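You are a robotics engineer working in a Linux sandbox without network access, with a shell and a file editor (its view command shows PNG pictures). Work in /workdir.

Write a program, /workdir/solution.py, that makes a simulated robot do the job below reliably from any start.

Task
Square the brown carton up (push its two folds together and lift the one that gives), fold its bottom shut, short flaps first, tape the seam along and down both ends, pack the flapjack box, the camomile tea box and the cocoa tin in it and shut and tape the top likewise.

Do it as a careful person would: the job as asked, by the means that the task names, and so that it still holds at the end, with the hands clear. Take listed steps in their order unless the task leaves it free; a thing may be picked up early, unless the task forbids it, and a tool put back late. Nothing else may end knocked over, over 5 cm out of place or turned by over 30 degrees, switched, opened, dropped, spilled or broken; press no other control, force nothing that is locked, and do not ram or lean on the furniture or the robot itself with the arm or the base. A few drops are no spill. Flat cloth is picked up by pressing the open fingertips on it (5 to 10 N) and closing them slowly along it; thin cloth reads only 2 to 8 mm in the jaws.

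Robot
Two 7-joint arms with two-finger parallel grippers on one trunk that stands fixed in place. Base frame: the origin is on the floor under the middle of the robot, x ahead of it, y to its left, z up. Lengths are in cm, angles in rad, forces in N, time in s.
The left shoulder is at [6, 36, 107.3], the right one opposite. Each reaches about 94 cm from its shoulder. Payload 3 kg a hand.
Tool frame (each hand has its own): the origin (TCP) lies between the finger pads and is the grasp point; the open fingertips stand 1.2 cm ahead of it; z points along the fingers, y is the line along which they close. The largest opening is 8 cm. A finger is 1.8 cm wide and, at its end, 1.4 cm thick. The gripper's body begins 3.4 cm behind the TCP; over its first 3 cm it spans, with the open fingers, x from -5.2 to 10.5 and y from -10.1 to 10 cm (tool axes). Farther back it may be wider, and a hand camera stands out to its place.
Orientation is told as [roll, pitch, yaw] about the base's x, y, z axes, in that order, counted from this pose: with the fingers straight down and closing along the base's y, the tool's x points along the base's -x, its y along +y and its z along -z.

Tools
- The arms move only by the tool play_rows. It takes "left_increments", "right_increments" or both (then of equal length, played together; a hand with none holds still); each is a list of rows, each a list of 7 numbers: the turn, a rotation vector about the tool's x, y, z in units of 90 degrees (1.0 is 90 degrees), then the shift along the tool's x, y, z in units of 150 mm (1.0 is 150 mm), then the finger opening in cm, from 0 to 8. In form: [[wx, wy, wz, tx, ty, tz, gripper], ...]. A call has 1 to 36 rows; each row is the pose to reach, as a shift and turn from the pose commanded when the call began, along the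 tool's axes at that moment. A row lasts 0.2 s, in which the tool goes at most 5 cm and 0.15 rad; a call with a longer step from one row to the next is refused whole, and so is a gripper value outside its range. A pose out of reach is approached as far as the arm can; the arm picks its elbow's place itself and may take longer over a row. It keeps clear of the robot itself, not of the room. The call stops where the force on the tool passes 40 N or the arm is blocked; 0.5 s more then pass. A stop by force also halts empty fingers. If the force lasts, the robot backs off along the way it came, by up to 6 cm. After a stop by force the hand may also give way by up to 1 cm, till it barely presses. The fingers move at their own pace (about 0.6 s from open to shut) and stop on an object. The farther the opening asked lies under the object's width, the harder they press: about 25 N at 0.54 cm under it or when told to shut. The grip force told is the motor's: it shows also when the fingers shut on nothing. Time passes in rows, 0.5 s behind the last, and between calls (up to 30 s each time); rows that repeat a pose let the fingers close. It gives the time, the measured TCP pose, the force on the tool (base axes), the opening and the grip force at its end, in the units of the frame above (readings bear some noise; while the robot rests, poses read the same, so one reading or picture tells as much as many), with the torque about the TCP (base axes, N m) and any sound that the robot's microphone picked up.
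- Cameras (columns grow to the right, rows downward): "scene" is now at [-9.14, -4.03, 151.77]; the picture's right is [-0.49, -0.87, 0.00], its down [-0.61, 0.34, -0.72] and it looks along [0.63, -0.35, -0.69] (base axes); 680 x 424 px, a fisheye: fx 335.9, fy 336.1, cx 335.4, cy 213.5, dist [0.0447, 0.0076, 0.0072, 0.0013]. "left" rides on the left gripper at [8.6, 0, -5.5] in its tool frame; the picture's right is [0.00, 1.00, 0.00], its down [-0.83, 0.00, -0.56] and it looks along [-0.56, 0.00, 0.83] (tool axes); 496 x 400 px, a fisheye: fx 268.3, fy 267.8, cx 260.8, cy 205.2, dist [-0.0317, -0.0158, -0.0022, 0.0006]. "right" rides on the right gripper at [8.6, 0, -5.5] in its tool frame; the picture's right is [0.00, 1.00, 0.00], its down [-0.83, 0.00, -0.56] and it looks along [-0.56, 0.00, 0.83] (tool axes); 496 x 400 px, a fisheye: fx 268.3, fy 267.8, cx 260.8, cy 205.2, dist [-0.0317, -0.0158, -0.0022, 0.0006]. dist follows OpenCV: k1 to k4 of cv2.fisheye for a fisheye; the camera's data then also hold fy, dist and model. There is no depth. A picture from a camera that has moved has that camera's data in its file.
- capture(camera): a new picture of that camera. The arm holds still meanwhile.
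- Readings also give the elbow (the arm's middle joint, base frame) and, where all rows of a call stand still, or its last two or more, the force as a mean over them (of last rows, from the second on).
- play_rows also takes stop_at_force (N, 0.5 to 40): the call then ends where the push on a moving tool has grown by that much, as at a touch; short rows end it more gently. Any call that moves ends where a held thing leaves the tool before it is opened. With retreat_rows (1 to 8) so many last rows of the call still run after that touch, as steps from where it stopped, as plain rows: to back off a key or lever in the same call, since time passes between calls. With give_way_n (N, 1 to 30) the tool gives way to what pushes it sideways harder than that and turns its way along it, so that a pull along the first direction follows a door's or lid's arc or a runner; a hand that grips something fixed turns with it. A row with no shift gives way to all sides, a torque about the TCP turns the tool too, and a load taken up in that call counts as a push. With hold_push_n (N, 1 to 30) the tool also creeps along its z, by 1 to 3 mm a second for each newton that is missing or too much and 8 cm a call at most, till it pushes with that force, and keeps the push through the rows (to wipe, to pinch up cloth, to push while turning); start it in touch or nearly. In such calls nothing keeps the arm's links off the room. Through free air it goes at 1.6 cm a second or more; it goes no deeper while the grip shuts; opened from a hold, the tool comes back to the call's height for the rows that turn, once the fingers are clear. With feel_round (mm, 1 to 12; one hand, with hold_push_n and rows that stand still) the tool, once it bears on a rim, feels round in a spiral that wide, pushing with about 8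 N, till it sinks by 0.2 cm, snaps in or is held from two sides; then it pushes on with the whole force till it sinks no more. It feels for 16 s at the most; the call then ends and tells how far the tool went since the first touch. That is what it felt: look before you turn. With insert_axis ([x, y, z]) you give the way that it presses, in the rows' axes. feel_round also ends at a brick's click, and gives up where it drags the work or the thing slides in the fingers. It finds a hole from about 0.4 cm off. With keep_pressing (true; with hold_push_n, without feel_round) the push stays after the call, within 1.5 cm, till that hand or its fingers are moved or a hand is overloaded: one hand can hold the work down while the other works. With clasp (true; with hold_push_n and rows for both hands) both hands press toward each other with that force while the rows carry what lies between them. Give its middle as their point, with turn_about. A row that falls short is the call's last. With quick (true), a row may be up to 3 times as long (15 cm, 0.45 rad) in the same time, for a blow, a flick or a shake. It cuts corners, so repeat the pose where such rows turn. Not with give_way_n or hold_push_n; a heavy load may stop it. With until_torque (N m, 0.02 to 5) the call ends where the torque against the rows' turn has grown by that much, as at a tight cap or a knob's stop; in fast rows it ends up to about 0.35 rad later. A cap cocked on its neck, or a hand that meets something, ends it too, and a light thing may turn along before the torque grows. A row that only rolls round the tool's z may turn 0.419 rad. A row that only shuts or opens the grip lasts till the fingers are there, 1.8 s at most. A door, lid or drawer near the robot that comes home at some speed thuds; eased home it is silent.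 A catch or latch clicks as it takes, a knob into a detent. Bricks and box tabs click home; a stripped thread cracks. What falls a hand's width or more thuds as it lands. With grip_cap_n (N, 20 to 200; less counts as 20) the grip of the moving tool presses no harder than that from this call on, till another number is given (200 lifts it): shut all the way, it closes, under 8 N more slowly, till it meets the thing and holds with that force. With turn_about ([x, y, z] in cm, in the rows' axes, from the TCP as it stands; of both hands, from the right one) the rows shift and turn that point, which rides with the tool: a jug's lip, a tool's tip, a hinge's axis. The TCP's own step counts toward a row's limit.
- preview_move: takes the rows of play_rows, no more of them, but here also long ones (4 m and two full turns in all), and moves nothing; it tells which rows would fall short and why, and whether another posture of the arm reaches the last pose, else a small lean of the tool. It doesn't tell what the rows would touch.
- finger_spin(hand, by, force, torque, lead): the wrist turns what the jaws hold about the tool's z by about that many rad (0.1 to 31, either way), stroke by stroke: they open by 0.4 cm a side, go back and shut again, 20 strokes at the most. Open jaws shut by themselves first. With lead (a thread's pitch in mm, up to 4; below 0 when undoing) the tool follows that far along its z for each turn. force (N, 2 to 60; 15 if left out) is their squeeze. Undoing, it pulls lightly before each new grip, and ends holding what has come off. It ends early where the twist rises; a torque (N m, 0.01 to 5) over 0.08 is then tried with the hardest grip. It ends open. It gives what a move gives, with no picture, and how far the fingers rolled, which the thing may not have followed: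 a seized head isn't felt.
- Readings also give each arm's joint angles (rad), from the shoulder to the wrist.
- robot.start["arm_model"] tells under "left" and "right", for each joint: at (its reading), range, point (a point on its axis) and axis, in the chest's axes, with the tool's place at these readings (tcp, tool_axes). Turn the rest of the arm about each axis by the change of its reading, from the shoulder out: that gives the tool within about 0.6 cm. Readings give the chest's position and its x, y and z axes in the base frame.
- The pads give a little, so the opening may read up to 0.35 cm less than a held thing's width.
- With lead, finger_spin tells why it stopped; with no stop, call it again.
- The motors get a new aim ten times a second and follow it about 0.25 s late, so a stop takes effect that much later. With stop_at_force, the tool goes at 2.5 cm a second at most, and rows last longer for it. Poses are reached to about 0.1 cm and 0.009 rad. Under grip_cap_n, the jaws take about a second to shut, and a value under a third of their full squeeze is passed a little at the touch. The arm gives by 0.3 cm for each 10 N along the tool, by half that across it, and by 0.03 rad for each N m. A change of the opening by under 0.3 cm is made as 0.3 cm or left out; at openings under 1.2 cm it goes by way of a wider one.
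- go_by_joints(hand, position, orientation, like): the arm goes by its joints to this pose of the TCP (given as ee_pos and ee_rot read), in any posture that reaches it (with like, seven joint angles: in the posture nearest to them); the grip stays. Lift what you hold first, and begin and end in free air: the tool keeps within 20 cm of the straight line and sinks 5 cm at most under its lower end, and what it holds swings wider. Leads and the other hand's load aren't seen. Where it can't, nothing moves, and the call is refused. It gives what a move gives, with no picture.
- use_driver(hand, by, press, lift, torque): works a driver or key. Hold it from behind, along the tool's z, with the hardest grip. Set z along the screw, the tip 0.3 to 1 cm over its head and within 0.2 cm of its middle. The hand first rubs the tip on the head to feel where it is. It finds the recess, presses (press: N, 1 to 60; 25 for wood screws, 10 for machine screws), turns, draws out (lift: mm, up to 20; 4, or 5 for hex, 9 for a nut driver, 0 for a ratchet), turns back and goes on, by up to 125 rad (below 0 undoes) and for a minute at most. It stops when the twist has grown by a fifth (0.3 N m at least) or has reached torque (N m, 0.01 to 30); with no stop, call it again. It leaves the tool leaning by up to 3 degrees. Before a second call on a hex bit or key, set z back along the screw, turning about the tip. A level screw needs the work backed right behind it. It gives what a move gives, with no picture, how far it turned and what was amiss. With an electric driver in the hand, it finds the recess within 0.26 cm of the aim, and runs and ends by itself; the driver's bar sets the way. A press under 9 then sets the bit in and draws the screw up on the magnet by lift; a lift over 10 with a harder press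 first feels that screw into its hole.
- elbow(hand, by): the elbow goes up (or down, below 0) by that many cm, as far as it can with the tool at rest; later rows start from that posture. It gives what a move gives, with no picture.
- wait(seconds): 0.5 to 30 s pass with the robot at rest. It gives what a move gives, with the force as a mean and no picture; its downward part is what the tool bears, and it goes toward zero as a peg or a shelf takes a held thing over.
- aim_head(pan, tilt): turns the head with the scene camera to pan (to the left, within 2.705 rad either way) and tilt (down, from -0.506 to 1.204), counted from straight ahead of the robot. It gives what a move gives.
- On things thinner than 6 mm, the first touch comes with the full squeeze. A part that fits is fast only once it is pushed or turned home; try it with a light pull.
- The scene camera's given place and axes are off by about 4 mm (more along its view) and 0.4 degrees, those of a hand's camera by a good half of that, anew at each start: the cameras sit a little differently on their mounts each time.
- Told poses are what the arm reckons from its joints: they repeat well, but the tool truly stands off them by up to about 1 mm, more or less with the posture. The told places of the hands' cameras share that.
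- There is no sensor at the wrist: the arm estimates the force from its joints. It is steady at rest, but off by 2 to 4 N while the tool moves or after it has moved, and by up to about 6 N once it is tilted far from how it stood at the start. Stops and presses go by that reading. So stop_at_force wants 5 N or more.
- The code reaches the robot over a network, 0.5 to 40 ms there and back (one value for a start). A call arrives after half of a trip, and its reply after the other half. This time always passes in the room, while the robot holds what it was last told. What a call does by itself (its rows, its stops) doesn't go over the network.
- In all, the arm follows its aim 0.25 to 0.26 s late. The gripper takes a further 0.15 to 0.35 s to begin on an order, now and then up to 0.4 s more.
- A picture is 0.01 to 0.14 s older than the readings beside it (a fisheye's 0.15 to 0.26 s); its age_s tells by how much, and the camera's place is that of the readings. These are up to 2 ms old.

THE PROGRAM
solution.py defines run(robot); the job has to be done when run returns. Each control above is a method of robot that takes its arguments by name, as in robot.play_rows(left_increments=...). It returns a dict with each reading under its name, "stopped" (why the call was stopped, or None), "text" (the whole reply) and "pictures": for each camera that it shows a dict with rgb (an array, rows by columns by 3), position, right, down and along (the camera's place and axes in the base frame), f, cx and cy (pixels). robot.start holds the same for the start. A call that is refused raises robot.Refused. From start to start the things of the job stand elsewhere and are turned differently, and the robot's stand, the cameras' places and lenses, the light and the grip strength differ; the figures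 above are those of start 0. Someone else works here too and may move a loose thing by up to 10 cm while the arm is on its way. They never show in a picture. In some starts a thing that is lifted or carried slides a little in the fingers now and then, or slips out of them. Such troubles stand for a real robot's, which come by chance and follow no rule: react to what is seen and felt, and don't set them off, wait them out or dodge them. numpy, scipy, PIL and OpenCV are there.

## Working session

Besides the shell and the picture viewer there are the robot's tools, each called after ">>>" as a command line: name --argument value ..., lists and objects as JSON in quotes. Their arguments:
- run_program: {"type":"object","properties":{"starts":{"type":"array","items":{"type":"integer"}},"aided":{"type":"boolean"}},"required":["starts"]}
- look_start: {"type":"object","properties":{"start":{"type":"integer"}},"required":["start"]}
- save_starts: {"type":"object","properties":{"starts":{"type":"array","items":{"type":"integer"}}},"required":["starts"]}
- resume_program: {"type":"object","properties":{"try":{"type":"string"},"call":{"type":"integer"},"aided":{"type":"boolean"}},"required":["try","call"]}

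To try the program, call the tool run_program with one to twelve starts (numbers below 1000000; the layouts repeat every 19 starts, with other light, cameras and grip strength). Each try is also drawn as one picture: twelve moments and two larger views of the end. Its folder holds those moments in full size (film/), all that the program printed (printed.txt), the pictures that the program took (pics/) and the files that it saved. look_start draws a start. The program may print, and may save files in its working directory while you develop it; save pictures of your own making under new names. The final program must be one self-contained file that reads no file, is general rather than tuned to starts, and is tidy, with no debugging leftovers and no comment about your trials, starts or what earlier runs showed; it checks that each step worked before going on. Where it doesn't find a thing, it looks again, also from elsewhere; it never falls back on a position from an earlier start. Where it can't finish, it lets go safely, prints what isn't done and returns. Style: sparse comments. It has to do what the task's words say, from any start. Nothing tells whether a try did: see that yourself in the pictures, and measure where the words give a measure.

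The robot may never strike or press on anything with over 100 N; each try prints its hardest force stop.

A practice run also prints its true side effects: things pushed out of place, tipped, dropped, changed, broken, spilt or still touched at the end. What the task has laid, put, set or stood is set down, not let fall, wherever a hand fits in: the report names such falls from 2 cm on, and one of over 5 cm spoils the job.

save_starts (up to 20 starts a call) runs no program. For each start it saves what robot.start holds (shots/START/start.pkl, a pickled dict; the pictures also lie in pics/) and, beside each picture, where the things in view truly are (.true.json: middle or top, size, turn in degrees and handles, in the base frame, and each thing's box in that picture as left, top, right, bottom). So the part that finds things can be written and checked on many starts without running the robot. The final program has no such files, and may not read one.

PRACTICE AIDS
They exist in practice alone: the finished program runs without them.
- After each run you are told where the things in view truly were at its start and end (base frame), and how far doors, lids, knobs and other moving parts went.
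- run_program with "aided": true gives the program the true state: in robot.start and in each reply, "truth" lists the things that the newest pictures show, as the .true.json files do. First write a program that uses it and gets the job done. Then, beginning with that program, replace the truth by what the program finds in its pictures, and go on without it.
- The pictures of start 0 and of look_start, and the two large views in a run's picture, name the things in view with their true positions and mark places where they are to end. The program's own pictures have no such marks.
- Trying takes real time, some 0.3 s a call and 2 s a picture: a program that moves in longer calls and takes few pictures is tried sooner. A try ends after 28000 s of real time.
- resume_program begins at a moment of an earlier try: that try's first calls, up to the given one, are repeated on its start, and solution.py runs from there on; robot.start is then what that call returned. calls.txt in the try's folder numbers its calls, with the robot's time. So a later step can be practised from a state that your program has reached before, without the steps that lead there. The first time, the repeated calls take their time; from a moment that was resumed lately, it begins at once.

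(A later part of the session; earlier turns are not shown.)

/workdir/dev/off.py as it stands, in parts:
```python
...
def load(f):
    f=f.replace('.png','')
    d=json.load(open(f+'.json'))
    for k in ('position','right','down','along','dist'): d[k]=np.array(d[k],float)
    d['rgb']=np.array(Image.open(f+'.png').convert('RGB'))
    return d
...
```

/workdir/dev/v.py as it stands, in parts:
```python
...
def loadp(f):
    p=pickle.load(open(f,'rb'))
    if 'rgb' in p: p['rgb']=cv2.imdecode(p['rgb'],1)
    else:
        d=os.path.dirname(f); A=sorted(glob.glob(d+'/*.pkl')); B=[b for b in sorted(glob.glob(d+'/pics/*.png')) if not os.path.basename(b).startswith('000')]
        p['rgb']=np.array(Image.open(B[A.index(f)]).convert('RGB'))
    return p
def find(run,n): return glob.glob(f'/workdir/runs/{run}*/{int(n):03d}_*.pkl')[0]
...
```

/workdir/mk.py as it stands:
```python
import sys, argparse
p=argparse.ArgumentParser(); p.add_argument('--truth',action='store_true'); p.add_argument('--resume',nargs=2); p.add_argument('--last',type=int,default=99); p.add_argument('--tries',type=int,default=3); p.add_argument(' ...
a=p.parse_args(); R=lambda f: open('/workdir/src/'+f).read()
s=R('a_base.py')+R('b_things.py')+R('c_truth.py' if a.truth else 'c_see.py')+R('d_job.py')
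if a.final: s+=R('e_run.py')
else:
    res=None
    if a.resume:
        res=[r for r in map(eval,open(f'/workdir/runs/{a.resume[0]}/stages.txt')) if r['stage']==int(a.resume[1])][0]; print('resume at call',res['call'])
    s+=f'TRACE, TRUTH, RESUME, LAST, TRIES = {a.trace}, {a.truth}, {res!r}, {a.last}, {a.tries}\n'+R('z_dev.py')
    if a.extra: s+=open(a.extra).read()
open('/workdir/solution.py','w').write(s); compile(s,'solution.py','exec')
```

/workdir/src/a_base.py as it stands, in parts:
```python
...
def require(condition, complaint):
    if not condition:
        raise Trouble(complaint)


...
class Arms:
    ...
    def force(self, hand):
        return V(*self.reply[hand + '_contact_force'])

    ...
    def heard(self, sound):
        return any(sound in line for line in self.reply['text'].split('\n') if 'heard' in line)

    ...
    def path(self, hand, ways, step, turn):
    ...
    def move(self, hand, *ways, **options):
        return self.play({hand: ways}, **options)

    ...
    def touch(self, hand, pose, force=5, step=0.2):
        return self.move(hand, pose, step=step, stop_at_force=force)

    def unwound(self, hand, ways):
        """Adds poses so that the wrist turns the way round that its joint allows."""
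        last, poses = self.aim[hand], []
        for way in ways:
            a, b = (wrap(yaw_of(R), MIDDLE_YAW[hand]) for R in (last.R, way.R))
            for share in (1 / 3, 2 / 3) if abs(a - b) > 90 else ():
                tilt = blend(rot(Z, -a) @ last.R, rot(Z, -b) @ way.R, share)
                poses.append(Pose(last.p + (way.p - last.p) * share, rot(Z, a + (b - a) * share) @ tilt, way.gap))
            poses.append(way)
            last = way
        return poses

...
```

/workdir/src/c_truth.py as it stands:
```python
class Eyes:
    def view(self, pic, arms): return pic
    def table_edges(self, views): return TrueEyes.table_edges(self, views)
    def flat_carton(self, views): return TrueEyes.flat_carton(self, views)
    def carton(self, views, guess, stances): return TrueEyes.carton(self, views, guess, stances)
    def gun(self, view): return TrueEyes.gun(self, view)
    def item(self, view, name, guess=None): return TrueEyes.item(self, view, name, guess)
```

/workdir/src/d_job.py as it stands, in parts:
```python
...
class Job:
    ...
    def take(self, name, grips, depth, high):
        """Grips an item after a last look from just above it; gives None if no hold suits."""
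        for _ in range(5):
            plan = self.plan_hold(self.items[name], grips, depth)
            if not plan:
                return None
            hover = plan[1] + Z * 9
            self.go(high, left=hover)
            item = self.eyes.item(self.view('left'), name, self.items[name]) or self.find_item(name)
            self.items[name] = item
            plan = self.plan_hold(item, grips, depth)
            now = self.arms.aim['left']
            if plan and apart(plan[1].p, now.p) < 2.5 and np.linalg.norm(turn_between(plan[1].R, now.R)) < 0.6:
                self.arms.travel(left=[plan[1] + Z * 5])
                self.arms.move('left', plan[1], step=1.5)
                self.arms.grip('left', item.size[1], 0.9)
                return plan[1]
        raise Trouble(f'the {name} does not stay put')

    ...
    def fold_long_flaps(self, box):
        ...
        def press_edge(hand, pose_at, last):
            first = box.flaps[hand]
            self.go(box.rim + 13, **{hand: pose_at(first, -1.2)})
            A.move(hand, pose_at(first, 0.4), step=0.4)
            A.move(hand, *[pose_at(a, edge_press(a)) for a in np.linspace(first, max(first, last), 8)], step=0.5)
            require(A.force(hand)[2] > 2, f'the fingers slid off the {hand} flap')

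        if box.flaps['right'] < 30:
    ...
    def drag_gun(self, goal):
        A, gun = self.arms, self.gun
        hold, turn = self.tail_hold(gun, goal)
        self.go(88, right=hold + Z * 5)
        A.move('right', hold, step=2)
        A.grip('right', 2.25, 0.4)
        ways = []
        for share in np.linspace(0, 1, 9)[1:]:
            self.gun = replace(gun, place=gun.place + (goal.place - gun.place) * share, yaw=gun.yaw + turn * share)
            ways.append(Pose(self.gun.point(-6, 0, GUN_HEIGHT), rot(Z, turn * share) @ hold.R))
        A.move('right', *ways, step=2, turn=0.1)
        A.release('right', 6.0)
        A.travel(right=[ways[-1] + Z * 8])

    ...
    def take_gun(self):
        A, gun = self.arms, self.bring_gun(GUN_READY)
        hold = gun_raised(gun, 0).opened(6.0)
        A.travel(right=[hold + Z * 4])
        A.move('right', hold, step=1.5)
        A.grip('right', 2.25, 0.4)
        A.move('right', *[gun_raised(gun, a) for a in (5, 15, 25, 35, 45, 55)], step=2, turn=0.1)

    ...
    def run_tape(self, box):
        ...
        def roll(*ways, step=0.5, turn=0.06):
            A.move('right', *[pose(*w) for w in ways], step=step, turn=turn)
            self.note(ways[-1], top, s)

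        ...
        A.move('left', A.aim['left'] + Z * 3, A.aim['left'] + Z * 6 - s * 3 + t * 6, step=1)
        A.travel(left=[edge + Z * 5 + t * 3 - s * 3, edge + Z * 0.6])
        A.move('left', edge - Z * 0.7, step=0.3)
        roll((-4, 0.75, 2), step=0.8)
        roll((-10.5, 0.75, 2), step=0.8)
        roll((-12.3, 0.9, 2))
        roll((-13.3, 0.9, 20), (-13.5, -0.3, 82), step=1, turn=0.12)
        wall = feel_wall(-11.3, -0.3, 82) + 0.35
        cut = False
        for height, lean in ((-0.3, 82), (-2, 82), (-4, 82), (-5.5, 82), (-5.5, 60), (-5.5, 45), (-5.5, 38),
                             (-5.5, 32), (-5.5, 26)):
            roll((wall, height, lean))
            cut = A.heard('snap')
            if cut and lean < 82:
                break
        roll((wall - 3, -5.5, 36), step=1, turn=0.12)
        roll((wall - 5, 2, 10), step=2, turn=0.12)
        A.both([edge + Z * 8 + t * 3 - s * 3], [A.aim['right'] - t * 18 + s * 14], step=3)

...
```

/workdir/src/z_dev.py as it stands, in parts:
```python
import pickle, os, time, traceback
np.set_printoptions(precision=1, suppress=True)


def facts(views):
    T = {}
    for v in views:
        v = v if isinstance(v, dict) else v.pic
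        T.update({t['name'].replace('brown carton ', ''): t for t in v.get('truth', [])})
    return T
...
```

```bash
cd /workdir && head -32 runs/056_start0/printed.txt | cut -c1-170; python dev/v.py 3 0.9 056:304 305 312; grep -n "def fold_long" -A32 dev/h.py
```

```text
== 0 look round 0
  4 table_edges [52.2 49.2] 
  5 flat_carton None 
  8 flat_carton None 
  11 flat_carton None 
  13 flat_carton lying (73.9,-19.0) -99.0 sk2  
  13 gun (72.8,-57.9) 17.0  
  13 item coco (64.2,3.4) -133 h5.6 
  13 item flap (78.9,4.9) 88 h4.2 
  13 item camo (89.8,18.7) 162 h4.8 
== 1 clear the table 13
  16 item camo (89.8,18.7) 162 h4.8 
  25 item flap (78.9,4.9) 88 h4.2 
  34 item coco (64.2,3.4) -133 h5.6 
  STOP 36 stopped in row 4 (left hand): the force on the tool passed its limit at 40 N (the readings are from after the 
Trouble: stopped in row 4 (left hand): the force on the tool passed its limit at 40 N (the readings are from after the stop); the commanded pose is now the measured one
  40 item coco (72.2,5.4) -133 h5.6 
  42 item coco (72.2,5.4) -133 h5.6 
== 2 square the carton up 49
  51 flat_carton lying (73.9,-19.0) -99.0 sk2  
  57 flat_carton lying (66.5,-10.4) -99.0 sk2  
  63 flat_carton lying (66.0,-10.1) -94.0 sk2  
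  87 carton lying (67.5,-8.8) -89.0 sk86  
  99 carton bottom up (66.3,-9.8) -90.0 sk86 r0 l-2 n0 f55 
== 3 stand it in place 99
  102 carton bottom up (66.3,-9.8) -90.0 sk86 r0 l-2 n0 f55 
  112 carton bottom up (62.2,-2.9) -28.0 sk85 r-0 l-3 n0 f55 
== 4 shut and tape the bottom 112
  115 carton bottom up (62.2,-2.9) -28.0 sk85 r-0 l-3 n0 f55 
  122 carton bottom up (62.2,-2.7) -30.0 sk87 r-0 l-1 n0 f95 
  131 carton bottom up (62.6,-2.1) -31.0 sk87 r-1 l-1 n90 f54 
  150 carton bottom up (64.2,-2.5) -38.0 sk88 r90 l90 n90 f90 
113:def fold_long(A,M,s,zh,phi0):
114-    t=np.cross(Z,s)
115-    R=down(heading(t)+180)@rot(Y,8); p=M+t*3.3+Z*(zh-74)-R@V(-0.9,0,1.2)
116-    B=M+s*4.5; f=lambda phi,r=6.3,dz=0: long_push(B,-t,phi,zh,r,dz)
117-    a=f(phi0); a=(a[0]-t*2.0,)+a[1:]
118-    A.both([(p+Z*12,R,8.0),(p+Z*5,)],[up((a[0]-t*3,)+a[1:],12),a],step=3)
119-    A.move('left',p-Z*0.15,step=0.7); state(A,'hold')
120-    for phi in np.arange(phi0,41,20):
121-        A.via('right',[f(phi-10,6.3,0.1),f(phi,6.3,0.2)] if phi>phi0 else [f(phi)],step=0.7); state(A,phi)
122-    A.via('left',[(p+Z*2,),(p+Z*13,),(p+Z*13+t*9-s*4,)],step=2); state(A,'left up')
123-    A.via('right',[f(phi,6.3,0.3) for phi in (50,60,70,80,90)],step=0.7); state(A,90)
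124-    B=M-s*4.5; g=lambda phi,r=6.3,dz=0: long_push(B,t,phi,zh,r,dz)
125-    a=g(phi0); a=(a[0]+t*2.0,)+a[1:]
126-    A.via('left',[(V(*a[0][:2],zh+14),a[1],0.0),a],step=3)
127-    for phi in np.arange(phi0,91,30):
128-        A.via('left',[g(q,6.3,0.2) for q in (phi-20,phi-10,phi) if q>=phi0],step=0.7); state(A,phi)
129-    R=down(heading(s))@rot(Y,-40); p=M-s*7.5+Z*(zh+0.35-74)-R@V(0.9,0,1.2)
130-    A.via('left',[g(70),g(50),up(g(35),2),(p+Z*8,R,5.0)],step=2); state(A,'regrip')
131-    A.via('left',[(p+Z*5.5,),(p+Z*3,None,3.5),(p+Z*1,None,2.5),(p-Z*0.7,)],step=0.6); state(A,'held')
132-    A.via('right',[(A.p['right']+Z*3,),(A.p['right']+Z*10-t*15,)],step=2)
133-def gun_up(A,g,yaw):
134-    R=down(yaw)@rot(Y,BETA)
135-    A.jump('right',g+Z*12,R,like=[-0.25,0.7,0,1.6,0,0.9,0.8])
136-    A.via('right',[(g+Z*5,None,6.0),(g,)],step=2); A.grip('right',0.0)
137-    A.via('right',[(p,R@rot(Y,BETA)) for p,R in [gun_lift(g,yaw,th) for th in (5,15,25,35,45,55)]],step=2,turn=0.1); show(A,'raised','right')
138-def gun_down(A,r):
139-    low=[(p,R@rot(Y,BETA)) for p,R in [gun_lift(r,-100,th) for th in (55,45,35,25,15,5,0)]]
140-    A.via('right',[(low[0][0]+Z*5,low[0][1]),low[0]],step=3,turn=0.1)
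141-    A.via('right',low[1:],step=2,turn=0.1); A.grip('right',6.0); show(A,'down')
142-    A.move('right',A.p['right']+Z*20)
143-def tape(A,M,s,top,far):
144-    t=np.cross(Z,s)
145-    def G(x,z,l,step=0.5,**kw):
```

View /tmp/a.png

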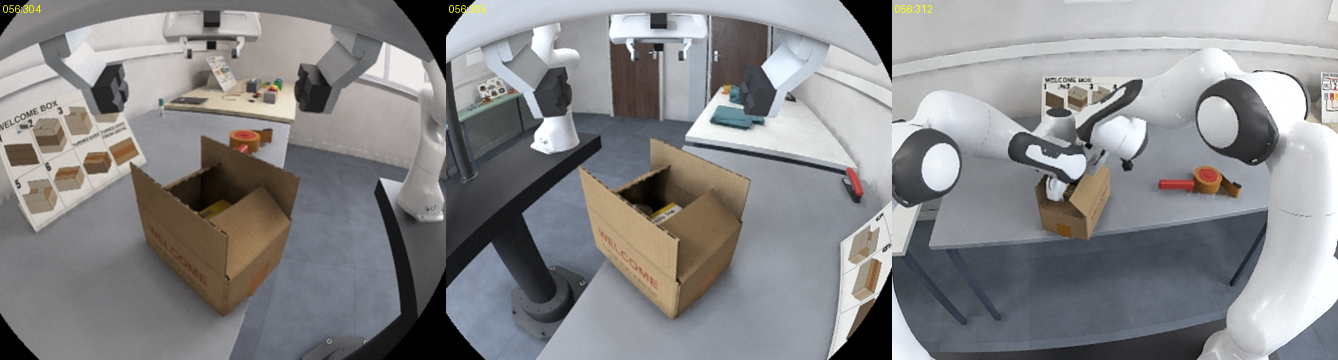

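```bash
cd /workdir && sed -n 33,43p runs/056_start0/calls.txt; ls runs/056_start0/film; python dev/v.py 3 0.9 056:34 40 42; python - <<'E'
import sys; sys.path.insert(0,'/workdir/dev')
from v import *
for n in (34,40,42):
    p=loadp(find('056',n)); print(n,p['reply']['left_ee_pos'],p['reply']['left_ee_rot'],p['reply']['left_width'],[(t['name'],t['centre']) for t in p['truth']])
E
```

```text
33 39.1 s play_rows
34 39.1 s capture
35 40.0 s play_rows
36 41.5 s play_rows
37 42.2 s play_rows
38 43.5 s play_rows
39 46.8 s play_rows
40 46.8 s capture
41 49.4 s play_rows
42 49.4 s capture
43 50.3 s play_rows
00_0s.png
01_13s.png
02_54s.png
03_79s.png
04_108s.png
05_141s.png
06_200s.png
07_254s.png
08_324s.png
09_403s.png
10_560s.png
11_603s.pngTraceback (most recent call last):
  File "<stdin>", line 4, in <module>
KeyError: 'centre'
```

View /tmp/a.png

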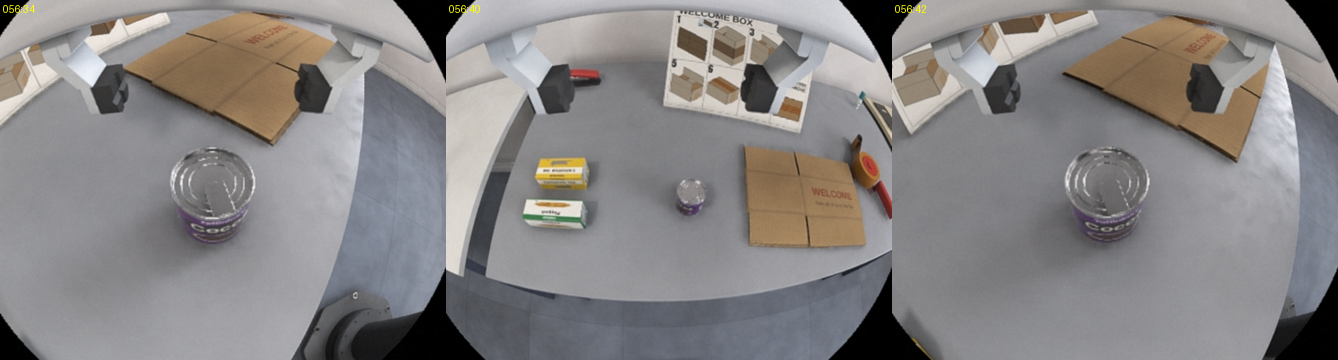

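```bash
cd /workdir && python - <<'E'
s=open('src/a_base.py').read()
s=s.replace('''    def unwound(''','''    def approach(self, hand, pose):
        """The last stretch toward a loose thing, which may not be where it was."""
        require(not self.touch(hand, pose, 9, 0.5), f'something is in the way of the {hand} hand')

    def unwound(''')
open('src/a_base.py','w').write(s)
s=open('src/d_job.py').read()
s=s.replace("self.arms.move('left', plan[1], step=1.5)","self.arms.approach('left', plan[1])")
s=s.replace("A.move('right', hold, step=2)","A.approach('right', hold)").replace("A.move('right', hold, step=1.5)","A.approach('right', hold)")
s=s.replace("""            require(A.force(hand)[2] > 2, f'the fingers slid off the {hand} flap')
""","")
open('src/d_job.py','w').write(s)
E
python mk.py --truth --tries 1 --resume 056_start0 9
```

```text
resume at call 284
```

>>> resume_program --try "056_start0" --call 284 --aided true

```text
start 0: the program ran to its end; ended at 775 s after 106 calls; force stops 1, the hardest at 40 N; side effects: none; picture: runs/057_start0/film.png
truly, at the start (base frame, cm): brown carton middle [73.9, -19.0, 74.2], turned -99.0 degrees; flapjack box middle [78.9, 4.9, 76.1], turned 88.0 degrees; brown carton inside top [69.0, -18.3, 81.8], turned -99.0 degrees; camomile tea box middle [89.8, 18.7, 76.4], turned 162.0 degrees; cocoa tin middle [64.2, 3.4, 76.8], turned -133.0 degrees; brown carton back bottom flap middle [62.4, -32.4, 75.1], turned to 0.0 degrees (shut 90.0, open 0.0); brown carton front bottom flap middle [64.6, -17.6, 74.2], turned to 0.0 degrees (shut 90.0, open 0.0); brown carton left bottom flap middle [65.5, -14.2, 74.8], turned to 0.0 degrees (shut 90.0, open 0.0); brown carton back wall middle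 [71.6, -33.8, 75.1], turned to 178.0 degrees (shut 90.0, open 0.0); brown carton left wall middle [74.4, -15.5, 74.8], turned to 2.0 degrees (shut 90.0, open 0.0)
truly, at the end (base frame, cm): brown carton middle [58.8, -9.8, 79.7], turned 151.0 degrees; brown carton right top flap middle [55.9, 0.8, 84.9], turned to 89.9 degrees (shut 90.0, open 0.0); brown carton back top flap middle [63.9, 0.6, 85.3], turned to 90.2 degrees (shut 90.0, open 0.0); brown carton right wall middle [52.5, 2.5, 79.7], turned to 87.4 degrees (shut 90.0, open 0.0); brown carton back wall middle [65.7, 4.0, 79.7], turned to 92.6 degrees (shut 90.0, open 0.0); brown carton front top flap middle [60.7, -6.4, 85.3], turned to 90.2 degrees (shut 90.0, open 0.0); red tape gun middle [76.3, -54.9, 76.9], turned 17.0 degrees; brown carton left top flap middle [68.7, -6.6, 84.9], turned to 89.9 degrees (shut 90.0, open 0.0)
truly, parts that move: brown carton back bottom flap turns from 90 (shut) to 0 (open) degrees: 0 at the start, -3.4 to 90.3 on the way, 90 at the end; brown carton front bottom flap turns from 90 (shut) to 0 (open) degrees: 0 at the start, -1.4 to 90.3 on the way, 90 at the end; brown carton left bottom flap turns from 90 (shut) to 0 (open) degrees: 0 at the start, 0 to 111.2 on the way, 89.7 at the end; brown carton back wall turns from 90 (shut) to 0 (open) degrees: 178 at the start, 88.7 to 178 on the way, 92.6 at the end; brown carton left wall turns from 90 (shut) to 0 (open) degrees: 2 at the start, 2 to 91.3 on the way, 87.4 at the end; brown carton back top flap turns from 90 (shut) to 0 (open) degrees: 0 at the start, -111.7 to 90.3 on the way, 90.2 at the end; stapler arm turns from 0 (shut) to 9 (open) degrees: -0 at the start, -0 to -0 on the way, -0 at the end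; brown carton left top flap turns from 90 (shut) to 0 (open) degrees: 0 at the start, 0 to 113.6 on the way, 89.9 at the end
== 9 shut and tape the top 284
  287 carton upright (62.3,-3.0) -28.0 sk87 r-2 l1 n1 f0 
  296 carton upright (62.2,-2.7) -27.0 sk87 r-2 l1 n1 f57 
  305 carton upright (62.3,-2.8) -27.0 sk87 r-2 l0 n56 f57 
  324 carton upright (62.3,-2.8) -29.0 sk87 r90 l90 n90 f90 
  328 gun (66.5,-44.2) -100.0  
    14.0,-4.6,-66 d0.22,-0.05 F-0,-3 T-0.39 w2.21 L16 
    12.3,-4.6,-66 d0.32,-0.20 F9,-3 T-0.64 w2.21 L20 
    12.3,-3.6,-70 d0.29,-0.22 F8,-4 T-0.72 w2.21 L20 
    12.3,-2.4,-75 d0.34,0.12 F11,-3 T-0.75 w2.21 L18 r
    12.3,-1.0,-79 d0.38,-0.20 F11,-3 T-0.88 w2.21 L20 r
    12.3,-0.1,-81 d0.38,-0.15 F11,-6 T-0.62 w2.21 L20 
    11.5,0.8,0 d-0.08,0.07 F1,-4 T-0.08 w2.21 L21 
    9.0,0.8,2 d-0.22,0.45 F-0,4 T-0.01 w2.21 L20 r
    3.0,0.8,2 d-0.27,0.44 F1,3 T0.02 w2.19 L20 rr
    -4.0,0.8,2 d-0.13,0.45 F1,4 T0.02 w2.19 L11 rr
    -10.5,0.8,2 d-0.11,0.45 F1,5 T0.11 w2.19 L11 r
    -12.3,0.9,2 d-0.06,-0.03 F0,-5 T0.13 w2.19 L11 
    -13.5,-0.3,82 d-0.10,-0.11 F-1,-2 T0.03 w2.32 L11 
    -12.0,-0.3,82 d-0.32,-0.13 F-7,-4 T0.63 w2.32 L13 
    -12.0,-2.0,82 d-0.33,-0.12 F-10,-2 T0.58 w2.32 L13 r
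    -12.0,-4.0,82 d-0.35,-0.14 F-9,-2 T0.47 w2.32 L13 r
    -12.0,-5.5,82 d-0.33,-0.11 F-9,-2 T0.43 w2.32 L13 rS
    -12.0,-5.5,60 d0.17,0.29 F-2,-4 T0.20 w2.37 L13 
    -12.0,-5.5,45 d0.18,0.24 F-2,-6 T0.17 w2.37 L12 
    -12.0,-5.5,38 d-0.17,0.16 F-6,-2 T0.26 w2.35 L12 
    -12.0,-5.5,32 d-0.50,0.32 F-11,4 T0.77 w2.37 L12 
    -12.0,-5.5,26 d-0.56,0.61 F-12,8 T0.65 w2.44 L12 
    -15.0,-5.5,36 d0.01,0.04 F0,-5 T0.15 w2.23 L13 
    -17.0,2.0,10 d0.10,0.12 F-2,-6 T0.09 w2.19 L12 S
  374 carton upright (62.2,-2.9) -29.0 sk87 r90 l90 n90 f90 
== 10 put the tape gun back 374
  379 gun (66.0,-44.3) -100.0  
  389 gun (72.7,-57.6) 17.0  
DONE 390
```

```bash
cd /workdir && python dev/v.py 3 0.9 057:373 374 324; ls runs/057_start0/pics | tail -5
```

```text
424_right.png
429_right.json
429_right.png
439_right.json
439_right.png
```

View /tmp/a.png

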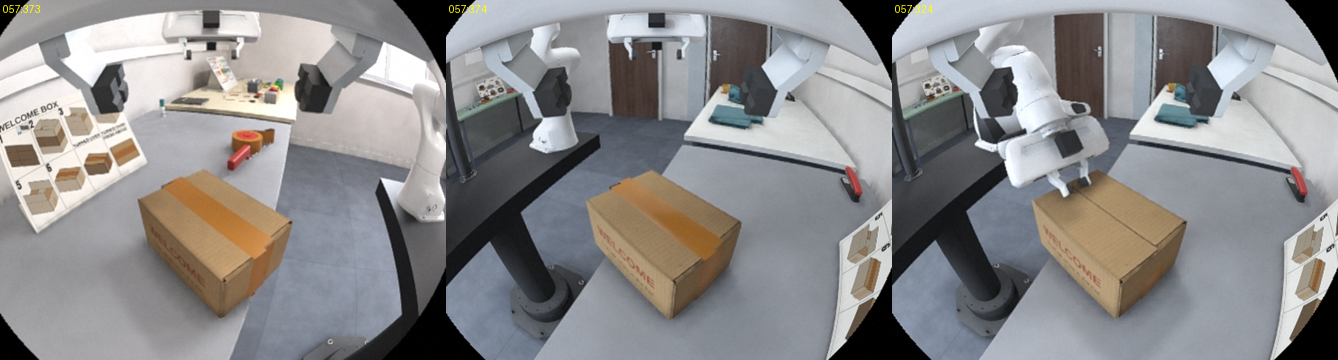

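```bash
cd /workdir && python - <<'E'
s=open('src/z_dev.py').read()
s=s.replace("np.set_printoptions(precision=1, suppress=True)\n","""np.set_printoptions(precision=1, suppress=True)
say = print


def print(*a):
    with open('log.txt', 'a') as f: say(*a, file=f)
    if str(a[0]).startswith(('Trouble', 'FAILED', 'DONE', 'Not done')): say(JOB.robot.n, ' '.join(map(str, a))[:90])
""")
open('src/z_dev.py','w').write(s)
s=open('src/d_job.py').read()
s=s.replace("""        for height, lean in ((-0.3, 82), (-2, 82), (-4, 82), (-5.5, 82), (-5.5, 60), (-5.5, 45), (-5.5, 38),
                             (-5.5, 32), (-5.5, 26)):
            roll((wall, height, lean))
            cut = A.heard('snap')
            if cut and lean < 82:
                break
        roll((wall - 3, -5.5, 36), step=1, turn=0.12)
""","""        roll((wall, -0.3, 82), (wall, -4.8, 82))
        for lean in (60, 45, 38, 32, 26):
            roll((wall, -4.8, lean))
            if A.heard('snap'):
                break
        roll((wall - 3, -4.8, 36), step=1, turn=0.12)
""").replace("        cut = False\n","")
open('src/d_job.py','w').write(s)
E
python mk.py --truth --tries 2
```

```text
(no output)
```

>>> run_program --starts '[2,3,4,5,6]' --aided true

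```text
start 2: the program ran to its end; ended at 36 s after 34 calls; force stops 0; side effects: none; picture: runs/058_start2/film.png
truly, at the start (base frame, cm): brown carton middle [68.2, -26.1, 74.2], turned -61.0 degrees; flapjack box middle [71.5, -3.9, 76.1], turned -164.0 degrees; brown carton inside top [63.8, -28.5, 81.8], turned -61.0 degrees; camomile tea box middle [80.5, 12.3, 76.4], turned -65.0 degrees; cocoa tin middle [67.8, 16.7, 76.8], turned 122.0 degrees; brown carton left bottom flap middle [58.6, -27.5, 74.8], turned to 0.0 degrees (shut 90.0, open 0.0); brown carton front bottom flap middle [60.0, -30.7, 74.2], turned to 0.0 degrees (shut 90.0, open 0.0); brown carton back bottom flap middle [67.3, -43.8, 75.1], turned to 0.0 degrees (shut 90.0, open 0.0); brown carton left wall middle [66.4, -23.1, 74.8], turned to 2.0 degrees (shut 90.0, open 0.0); brown carton back wall middle [75.5, -39.2, 75.1], turned to 178.0 degrees (shut 90.0, open 0.0); brown carton left top flap middle [74.3, -18.6, 74.8], turned to 0.0 degrees (shut 90.0, open 0.0); brown carton front top flap middle [76.3, -21.5, 74.2], turned to 0.0 degrees (shut 90.0, open 0.0)
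truly, at the end (base frame, cm): brown carton middle [68.2, -26.1, 74.2], turned -61.0 degrees; flapjack box middle [71.5, -3.9, 76.1], turned -164.0 degrees; brown carton inside top [63.8, -28.5, 81.8], turned -61.0 degrees; camomile tea box middle [80.5, 12.3, 76.4], turned -65.0 degrees; cocoa tin middle [67.8, 16.7, 76.8], turned 122.0 degrees; brown carton left wall middle [66.4, -23.1, 74.8], turned to 2.0 degrees (shut 90.0, open 0.0); brown carton left top flap middle [74.3, -18.6, 74.8], turned to 0.0 degrees (shut 90.0, open 0.0); brown carton front top flap middle [76.3, -21.5, 74.2], turned to 0.0 degrees (shut 90.0, open 0.0); brown carton left bottom flap middle [58.6, -27.5, 74.8], turned to 0.0 degrees (shut 90.0, open 0.0); brown carton back wall middle [75.5, -39.2, 75.1], turned to 178.0 degrees (shut 90.0, open 0.0); brown carton back top flap middle [83.7, -34.6, 75.1], turned to 0.0 degrees (shut 90.0, open 0.0); brown carton front bottom flap middle [60.0, -30.7, 74.2], turned to 0.0 degrees (shut 90.0, open 0.0)
truly, parts that move: brown carton left bottom flap turns from 90 (shut) to 0 (open) degrees: 0 at the start, 0 to 0 on the way, 0 at the end; brown carton front bottom flap turns from 90 (shut) to 0 (open) degrees: 0 at the start, 0 to 0 on the way, 0 at the end; brown carton back bottom flap turns from 90 (shut) to 0 (open) degrees: 0 at the start, 0 to 0 on the way, 0 at the end; brown carton left wall turns from 90 (shut) to 0 (open) degrees: 2 at the start, 2 to 2 on the way, 2 at the end; brown carton back wall turns from 90 (shut) to 0 (open) degrees: 178 at the start, 178 to 178 on the way, 178 at the end; brown carton left top flap turns from 90 (shut) to 0 (open) degrees: 0 at the start, 0 to 0 on the way, 0 at the end; brown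 carton front top flap turns from 90 (shut) to 0 (open) degrees: 0 at the start, 0 to 0 on the way, 0 at the end; brown carton back top flap turns from 90 (shut) to 0 (open) degrees: 0 at the start, 0 to 0 on the way, 0 at the end
15 Trouble: the tape gun is not to be seen
32 Trouble: the tape gun is not to be seen
34 FAILED look round

start 3: the program ran to its end; ended at 34 s after 34 calls; force stops 0; side effects: none; picture: runs/058_start3/film.png
truly, at the start (base frame, cm): brown carton middle [72.8, -25.9, 74.2], turned -74.0 degrees; flapjack box middle [68.9, 16.9, 76.1], turned 23.0 degrees; brown carton inside top [68.1, -27.3, 81.8], turned -74.0 degrees; camomile tea box middle [71.8, -5.4, 76.4], turned 74.0 degrees; cocoa tin middle [60.9, -2.8, 76.8], turned -109.0 degrees; brown carton front bottom flap middle [63.8, -28.5, 74.2], turned to 0.0 degrees (shut 90.0, open 0.0); brown carton left bottom flap middle [63.2, -25.0, 74.8], turned to 0.0 degrees (shut 90.0, open 0.0); brown carton back bottom flap middle [68.0, -42.9, 75.1], turned to 0.0 degrees (shut 90.0, open 0.0); brown carton left wall middle [71.9, -22.5, 74.8], turned to 2.0 degrees (shut 90.0, open 0.0); brown carton back wall middle [77.0, -40.3, 75.1], turned to 178.0 degrees (shut 90.0, open 0.0)
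truly, at the end (base frame, cm): brown carton middle [72.8, -25.9, 74.2], turned -74.0 degrees; flapjack box middle [68.9, 16.9, 76.1], turned 23.0 degrees; brown carton inside top [68.1, -27.3, 81.8], turned -74.0 degrees; camomile tea box middle [71.8, -5.4, 76.4], turned 74.0 degrees; cocoa tin middle [60.9, -2.8, 76.8], turned -109.0 degrees; brown carton left wall middle [71.9, -22.5, 74.8], turned to 2.0 degrees (shut 90.0, open 0.0); brown carton left bottom flap middle [63.2, -25.0, 74.8], turned to 0.0 degrees (shut 90.0, open 0.0); brown carton left top flap middle [80.5, -20.0, 74.8], turned to 0.0 degrees (shut 90.0, open 0.0); brown carton front bottom flap middle [63.8, -28.5, 74.2], turned to 0.0 degrees (shut 90.0, open 0.0); brown carton front top flap middle [81.8, -23.3, 74.2], turned to 0.0 degrees (shut 90.0, open 0.0); brown carton back wall middle [77.0, -40.3, 75.1], turned to 178.0 degrees (shut 90.0, open 0.0)
truly, parts that move: brown carton front bottom flap turns from 90 (shut) to 0 (open) degrees: 0 at the start, 0 to 0 on the way, 0 at the end; brown carton left bottom flap turns from 90 (shut) to 0 (open) degrees: 0 at the start, 0 to 0 on the way, 0 at the end; brown carton back bottom flap turns from 90 (shut) to 0 (open) degrees: 0 at the start, 0 to 0 on the way, 0 at the end; brown carton left wall turns from 90 (shut) to 0 (open) degrees: 2 at the start, 2 to 2 on the way, 2 at the end; brown carton back wall turns from 90 (shut) to 0 (open) degrees: 178 at the start, 178 to 178 on the way, 178 at the end; brown carton left top flap turns from 90 (shut) to 0 (open) degrees: 0 at the start, 0 to 0 on the way, 0 at the end; brown carton front top flap turns from 90 (shut) to 0 (open) degrees: 0 at the start, 0 to 0 on the way, 0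 at the end; brown carton back top flap turns from 90 (shut) to 0 (open) degrees: 0 at the start, 0 to 0 on the way, 0 at the end
15 Trouble: the tape gun is not to be seen
32 Trouble: the tape gun is not to be seen
34 FAILED look round

start 4: the program ran to its end; ended at 34 s after 34 calls; force stops 0; side effects: none; picture: runs/058_start4/film.png
truly, at the start (base frame, cm): brown carton middle [70.1, -21.3, 74.2], turned -75.0 degrees; flapjack box middle [58.6, 4.1, 76.1], turned 122.0 degrees; brown carton inside top [65.3, -22.6, 81.8], turned -75.0 degrees; camomile tea box middle [78.7, 17.1, 76.4], turned 166.0 degrees; cocoa tin middle [69.6, 1.6, 76.8], turned 38.0 degrees; brown carton front bottom flap middle [61.1, -23.7, 74.2], turned to 0.0 degrees (shut 90.0, open 0.0); brown carton back bottom flap middle [64.9, -38.2, 75.1], turned to 0.0 degrees (shut 90.0, open 0.0); brown carton left bottom flap middle [60.5, -20.2, 74.8], turned to 0.0 degrees (shut 90.0, open 0.0); brown carton left wall middle [69.2, -17.9, 74.8], turned to 2.0 degrees (shut 90.0, open 0.0); brown carton back wall middle [74.0, -35.8, 75.1], turned to 178.0 degrees (shut 90.0, open 0.0)
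truly, at the end (base frame, cm): brown carton middle [70.1, -21.3, 74.2], turned -75.0 degrees; flapjack box middle [58.6, 4.1, 76.1], turned 122.0 degrees; brown carton inside top [65.3, -22.6, 81.8], turned -75.0 degrees; camomile tea box middle [78.7, 17.1, 76.4], turned 166.0 degrees; cocoa tin middle [69.6, 1.6, 76.8], turned 38.0 degrees; brown carton left wall middle [69.2, -17.9, 74.8], turned to 2.0 degrees (shut 90.0, open 0.0); brown carton left top flap middle [77.9, -15.6, 74.8], turned to 0.0 degrees (shut 90.0, open 0.0); brown carton back wall middle [74.0, -35.8, 75.1], turned to 178.0 degrees (shut 90.0, open 0.0); brown carton front top flap middle [79.2, -18.9, 74.2], turned to 0.0 degrees (shut 90.0, open 0.0); brown carton left bottom flap middle [60.5, -20.2, 74.8], turned to 0.0 degrees (shut 90.0, open 0.0); brown carton front bottom flap middle [61.1, -23.7, 74.2], turned to 0.0 degrees (shut 90.0, open 0.0); brown carton back top flap middle [83.1, -33.4, 75.1], turned to 0.0 degrees (shut 90.0, open 0.0); brown carton back bottom flap middle [64.9, -38.2, 75.1], turned to 0.0 degrees (shut 90.0, open 0.0)
truly, parts that move: brown carton front bottom flap turns from 90 (shut) to 0 (open) degrees: 0 at the start, 0 to 0 on the way, 0 at the end; brown carton back bottom flap turns from 90 (shut) to 0 (open) degrees: 0 at the start, 0 to 0 on the way, 0 at the end; brown carton left bottom flap turns from 90 (shut) to 0 (open) degrees: 0 at the start, 0 to 0 on the way, 0 at the end; brown carton left wall turns from 90 (shut) to 0 (open) degrees: 2 at the start, 2 to 2 on the way, 2 at the end; brown carton back wall turns from 90 (shut) to 0 (open) degrees: 178 at the start, 178 to 178 on the way, 178 at the end; brown carton left top flap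 turns from 90 (shut) to 0 (open) degrees: 0 at the start, 0 to 0 on the way, 0 at the end; brown carton front top flap turns from 90 (shut) to 0 (open) degrees: 0 at the start, 0 to 0 on the way, 0 at the end; brown carton back top flap turns from 90 (shut) to 0 (open) degrees: 0 at the start, 0 to 0 on the way, 0 at the end
15 Trouble: the tape gun is not to be seen
32 Trouble: the tape gun is not to be seen
34 FAILED look round

start 5: the program ran to its end; ended at 749 s after 359 calls; force stops 0; side effects: welcome tea broken; picture: runs/058_start5/film.png
truly, at the start (base frame, cm): brown carton middle [62.4, -8.4, 74.2], turned -82.0 degrees; flapjack box middle [80.8, 0.2, 76.1], turned 94.0 degrees; brown carton inside top [57.5, -9.1, 81.8], turned -82.0 degrees; camomile tea box middle [78.5, 18.8, 76.4], turned -139.0 degrees; cocoa tin middle [55.6, 9.0, 76.8], turned 161.0 degrees; brown carton back bottom flap middle [55.3, -24.6, 75.1], turned to 0.0 degrees (shut 90.0, open 0.0); brown carton back wall middle [64.6, -23.2, 75.1], turned to 178.0 degrees (shut 90.0, open 0.0); brown carton front bottom flap middle [53.1, -9.8, 74.2], turned to 0.0 degrees (shut 90.0, open 0.0); brown carton left bottom flap middle [53.0, -6.2, 74.8], turned to 0.0 degrees (shut 90.0, open 0.0); brown carton back top flap middle [73.9, -21.8, 75.1], turned to 0.0 degrees (shut 90.0, open 0.0); brown carton left wall middle [61.9, -4.9, 74.8], turned to 2.0 degrees (shut 90.0, open 0.0); brown carton left top flap middle [70.8, -3.6, 74.8], turned to 0.0 degrees (shut 90.0, open 0.0); brown carton front top flap middle [71.7, -7.0, 74.2], turned to 0.0 degrees (shut 90.0, open 0.0)
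truly, at the end (base frame, cm): brown carton middle [58.9, -9.7, 79.7], turned 150.0 degrees; brown carton right top flap middle [56.2, 0.9, 84.9], turned to 89.9 degrees (shut 90.0, open 0.0); brown carton back top flap middle [64.1, 0.6, 85.3], turned to 90.2 degrees (shut 90.0, open 0.0); brown carton right wall middle [52.8, 2.6, 79.7], turned to 87.6 degrees (shut 90.0, open 0.0); brown carton back wall middle [66.0, 3.9, 79.7], turned to 92.4 degrees (shut 90.0, open 0.0); brown carton front top flap middle [60.8, -6.4, 85.3], turned to 90.2 degrees (shut 90.0, open 0.0); red tape gun middle [69.8, -61.8, 76.9], turned 1.0 degrees; brown carton left top flap middle [68.8, -6.7, 84.9], turned to 89.9 degrees (shut 90.0, open 0.0)
truly, parts that move: brown carton back bottom flap turns from 90 (shut) to 0 (open) degrees: 0 at the start, -3.3 to 90.3 on the way, 90 at the end; brown carton back wall turns from 90 (shut) to 0 (open) degrees: 178 at the start, 88.7 to 178 on the way, 92.4 at the end; brown carton front bottom flap turns from 90 (shut) to 0 (open) degrees: 0 at the start, -1.4 to 90.3 on the way, 90 at the end; brown carton left bottom flap turns from 90 (shut) to 0 (open) degrees: 0 at the start, 0 to 113.6 on the way, 89.7 at the end; brown carton back top flap turns from 90 (shut) to 0 (open) degrees: 0 at the start, -113.7 to 90.3 on the way, 90.2 at the end; brown carton left wall turns from 90 (shut) to 0 (open) degrees: 2 at the start, 2 to 91.3 on the way, 87.6 at the end; brown carton left top flap turns from 90 (shut) to 0 (open) degrees: 0 at the start, 0 to 112.6 on the way, 89.9 at the end; brown carton front top flap turns from 90 (shut) to 0 (open) degrees: 0 at the start, -114.6 to 90.3 on the way, 90.2 at the end
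359 DONE 359

start 6: the program ran to its end; ended at 818 s after 420 calls; force stops 0; side effects: none; picture: runs/058_start6/film.png
truly, at the start (base frame, cm): flapjack box middle [79.0, 13.9, 76.1], turned -83.0 degrees; brown carton inside top [70.6, -10.2, 81.8], turned -122.0 degrees; camomile tea box middle [92.0, 15.0, 76.4], turned -123.0 degrees; cocoa tin middle [60.7, 12.8, 76.8], turned 177.0 degrees; brown carton back bottom flap middle [58.8, -20.5, 75.1], turned to 0.0 degrees (shut 90.0, open 0.0); brown carton back wall middle [66.8, -25.5, 75.1], turned to 178.0 degrees (shut 90.0, open 0.0); brown carton right bottom flap middle [57.3, -23.7, 74.4], turned to -0.0 degrees (shut 90.0, open 0.0); brown carton back top flap middle [74.7, -30.5, 75.1], turned to 0.0 degrees (shut 90.0, open 0.0); brown carton front bottom flap middle [66.8, -7.8, 74.2], turned to 0.0 degrees (shut 90.0, open 0.0); brown carton left bottom flap middle [69.0, -5.1, 74.8], turned to 0.0 degrees (shut 90.0, open 0.0); brown carton left wall middle [76.6, -9.9, 74.8], turned to 2.0 degrees (shut 90.0, open 0.0); brown carton front top flap middle [82.7, -17.8, 74.2], turned to 0.0 degrees (shut 90.0, open 0.0); brown carton left top flap middle [84.2, -14.7, 74.8], turned to 0.0 degrees (shut 90.0, open 0.0)
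truly, at the end (base frame, cm): brown carton middle [59.2, -10.2, 79.7], turned 152.0 degrees; brown carton right top flap middle [56.1, 0.3, 84.9], turned to 89.9 degrees (shut 90.0, open 0.0); brown carton back top flap middle [64.0, 0.3, 85.3], turned to 90.2 degrees (shut 90.0, open 0.0); brown carton right wall middle [52.7, 2.0, 79.7], turned to 87.4 degrees (shut 90.0, open 0.0); brown carton back wall middle [65.9, 3.6, 79.7], turned to 92.6 degrees (shut 90.0, open 0.0); brown carton front top flap middle [61.0, -6.8, 85.3], turned to 90.2 degrees (shut 90.0, open 0.0); brown carton left top flap middle [68.9, -6.9, 84.9], turned to 89.9 degrees (shut 90.0, open 0.0); red tape gun middle [84.3, -45.2, 76.9], turned 11.0 degrees
truly, parts that move: brown carton back bottom flap turns from 90 (shut) to 0 (open) degrees: 0 at the start, -2.9 to 90.3 on the way, 90 at the end; brown carton back wall turns from 90 (shut) to 0 (open) degrees: 178 at the start, 88.8 to 178 on the way, 92.6 at the end; brown carton right bottom flap turns from 90 (shut) to 0 (open) degrees: -0 at the start, -0 to 106 on the way, 89.8 at the end; brown carton back top flap turns from 90 (shut) to 0 (open) degrees: 0 at the start, -112.8 to 90.3 on the way, 90.2 at the end; brown carton front bottom flap turns from 90 (shut) to 0 (open) degrees: 0 at the start, -1.4 to 90.3 on the way, 90 at the end; brown carton left bottom flap turns from 90 (shut) to 0 (open) degrees: 0 at the start, 0 to 112.5 on the way, 89.7 at the end; brown carton left wall turns from 90 (shut) to 0 (open) degrees: 2 at the start, 2 to 91.2 on the way, 87.4 at the end; brown carton front top flap turns from 90 (shut) to 0 (open) degrees: 0 at the start, -114 to 90.3 on the way, 90.2 at the end
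75 Trouble: the carton is not to be seen
420 DONE 420
```

```bash
cd /workdir && grep -v '^    ' runs/058_start5/log.txt | cut -c1-110; python - <<'E'
import sys,glob; sys.path.insert(0,'/workdir/dev')
from v import *
for f in sorted(glob.glob('runs/058_start5/*.pkl')):
    p=pickle.load(open(f,'rb')); t=[t for t in p['truth'] if t['name'] in('camomile tea box',)]
    if t: print(p['call'],t[0]['centre'],t[0]['yaw'],t[0]['tilt'],end=' | ')
print(t)
E
```

```text
== 0 look round 0
  4 table_edges [47.2 44.4] 
  4 flat_carton lying (62.4,-8.4) -82.0 sk2  
  4 gun (65.4,-63.6) 1.0  
  4 item coco (55.6,9.0) 161 h5.6 
  4 item flap (80.8,0.2) 94 h4.2 
  4 item camo (78.5,18.8) -139 h4.8 
== 1 clear the table 4
  7 item camo (78.5,18.8) -139 h4.8 
  16 item coco (55.6,9.0) 161 h5.6 
  25 item flap (80.8,0.2) 94 h4.2 
== 2 square the carton up 32
  34 flat_carton lying (62.4,-8.4) -82.0 sk2  
  40 flat_carton lying (66.0,-9.9) -93.0 sk2  
  64 carton lying (67.6,-8.5) -87.0 sk86  
  76 carton bottom up (66.3,-9.8) -90.0 sk86 r0 l-2 n0 f53 
== 3 stand it in place 76
  79 carton bottom up (66.3,-9.8) -90.0 sk86 r0 l-2 n0 f53 
  89 carton bottom up (62.1,-3.1) -28.0 sk84 r0 l-3 n0 f53 
== 4 shut and tape the bottom 89
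  92 carton bottom up (62.1,-3.1) -28.0 sk84 r0 l-3 n0 f53 
  99 carton bottom up (62.2,-2.7) -30.0 sk87 r0 l-1 n0 f91 
  108 carton bottom up (62.5,-2.2) -32.0 sk87 r-1 l-1 n98 f55 
  127 carton bottom up (63.7,-2.4) -38.0 sk88 r90 l90 n90 f90 
  131 gun (65.4,-63.6) 1.0  
  141 gun (66.4,-43.9) -100.0  
  182 carton bottom up (64.5,-3.1) -35.0 sk87 r90 l90 n90 f90 
== 5 turn the carton over 182
  185 carton bottom up (64.5,-3.1) -35.0 sk87 r90 l90 n90 f90 
== 6 open its top 195
  198 carton upright (62.1,-3.1) -28.0 sk87 r-2 l1 n-0 f0 
  204 carton upright (62.1,-3.2) -28.0 sk87 r-58 l-57 n-0 f0 
== 7 pack the three things 204
  207 carton upright (62.1,-3.2) -28.0 sk87 r-58 l-57 n-0 f0 
  210 item coco (56.1,33.0) 131 h5.6 
  223 carton upright (62.1,-3.2) -28.0 sk87 r-58 l-57 n-0 f0 
  226 item flap (65.4,33.0) 90 h4.2 
  238 carton upright (62.1,-3.2) -28.0 sk87 r-58 l-57 n1 f0 
  241 item camo (74.9,33.0) -89 h4.8 
== 8 raise the top flaps 250
  253 carton upright (62.1,-3.2) -28.0 sk87 r-58 l-57 n1 f0 
  259 carton upright (62.1,-3.2) -28.0 sk87 r-1 l0 n1 f0 
== 9 shut and tape the top 259
  262 carton upright (62.1,-3.2) -28.0 sk87 r-1 l0 n1 f0 
  271 carton upright (62.1,-2.9) -27.0 sk87 r-1 l0 n1 f56 
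  280 carton upright (62.2,-3.0) -27.0 sk87 r-1 l-0 n58 f56 
  299 carton upright (62.4,-2.8) -30.0 sk88 r90 l90 n90 f90 
  303 gun (66.0,-44.2) -100.0  
  343 carton upright (62.5,-2.9) -30.0 sk88 r90 l90 n90 f90 
== 10 put the tape gun back 343
  348 gun (66.3,-44.2) -100.0  
  358 gun (65.6,-63.4) 1.0  
DONE 359
3 [78.5, 18.8, 76.4] -139.0 0 | 4 [78.5, 18.8, 76.4] -139.0 0 | 7 [78.5, 18.8, 76.4] -139.0 0 | 16 [74.9, 33.0, 76.4] -89.0 0 | 25 [74.9, 33.0, 76.4] -89.0 0 | 34 [74.9, 33.0, 76.4] -89.0 0 | 40 [74.9, 33.0, 76.4] -89.0 0 | 63 [74.9, 33.0, 76.4] -89.0 0 | 64 [74.9, 33.0, 76.4] -89.0 0 | 75 [74.9, 33.0, 76.4] -89.0 0 | 76 [74.9, 33.0, 76.4] -89.0 0 | 78 [74.9, 33.0, 76.4] -89.0 0 | 79 [74.9, 33.0, 76.4] -89.0 0 | 88 [74.9, 33.0, 76.4] -89.0 0 | 89 [74.9, 33.0, 76.4] -89.0 0 | 91 [74.9, 33.0, 76.4] -89.0 0 | 92 [74.9, 33.0, 76.4] -89.0 0 | 98 [74.9, 33.0, 76.4] -89.0 0 | 99 [74.9, 33.0, 76.4] -89.0 0 | 107 [74.9, 33.0, 76.4] -89.0 0 | 108 [74.9, 33.0, 76.4] -89.0 0 | 127 [74.9, 33.0, 76.4] -89.0 0 | 131 [74.9, 33.0, 76.4] -89.0 0 | 141 [74.9, 33.0, 76.4] -89.0 0 | 181 [74.9, 33.0, 76.4] -89.0 0 | 182 [74.9, 33.0, 76.4] -89.0 0 | 184 [74.9, 33.0, 76.4] -89.0 0 | 185 [74.9, 33.0, 76.4] -89.0 0 | 197 [74.9, 33.0, 76.4] -89.0 0 | 198 [74.9, 33.0, 76.4] -89.0 0 | 203 [74.9, 33.0, 76.4] -89.0 0 | 204 [74.9, 33.0, 76.4] -89.0 0 | 206 [74.9, 33.0, 76.4] -89.0 0 | 207 [74.9, 33.0, 76.4] -89.0 0 | 210 [74.9, 33.0, 76.4] -89.0 0 | 220 [74.9, 33.0, 76.4] -89.0 0 | 222 [74.9, 33.0, 76.4] -89.0 0 | 223 [74.9, 33.0, 76.4] -89.0 0 | 226 [74.9, 33.0, 76.4] -89.0 0 | 235 [74.9, 33.0, 76.4] -89.0 0 | 237 [74.9, 33.0, 76.4] -89.0 0 | 238 [74.9, 33.0, 76.4] -89.0 0 | 241 [74.9, 33.0, 76.4] -89.0 0 | 250 [62.2, -3.4, 81.0] -118.0 0 | 252 [62.2, -3.4, 81.0] -118.0 0 | 253 [62.2, -3.4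, 81.0] -118.0 0 | 258 [62.2, -3.4, 81.0] -118.0 0 | 259 [62.2, -3.4, 81.0] -118.0 0 | 261 [62.2, -3.4, 81.0] -118.0 0 | 262 [62.2, -3.4, 81.0] -118.0 0 | 270 [62.3, -3.2, 80.9] -118.0 0 | 271 [62.3, -3.2, 80.9] -118.0 0 | 279 [62.4, -3.3, 80.9] -118.0 0 | 280 [62.4, -3.3, 80.9] -118.0 0 | 299 [62.5, -3.1, 80.9] -120.0 0 | 303 [62.5, -3.1, 80.9] -120.0 0 | 342 [62.6, -3.2, 80.9] -120.0 0 | 343 [62.6, -3.2, 80.9] -120.0 0 | 348 [62.6, -3.2, 80.9] -120.0 0 | 358 [62.6, -3.2, 80.9] -120.0 0 | [{'name': 'camomile tea box', 'centre': [62.6, -3.2, 80.9], 'size': [11.0, 5.2, 4.8], 'yaw': -120.0, 'tilt': 0, 'foot_top_z': [78.5, 83.3]}]
```

```bash
cd /workdir && python dev/v.py 4 0.75 058_start5:7 241 250 280; ls runs/058_start5 | grep -v pkl; grep -n "grip" runs/058_start5/calls.txt | head -3; grep -o "grip_force[^,]*" -r runs/04[5-6]*/printed.txt | head
```

```text
calls.txt
film
film.png
log.txt
pics
printed.txt
solution.py
stages.txt
```

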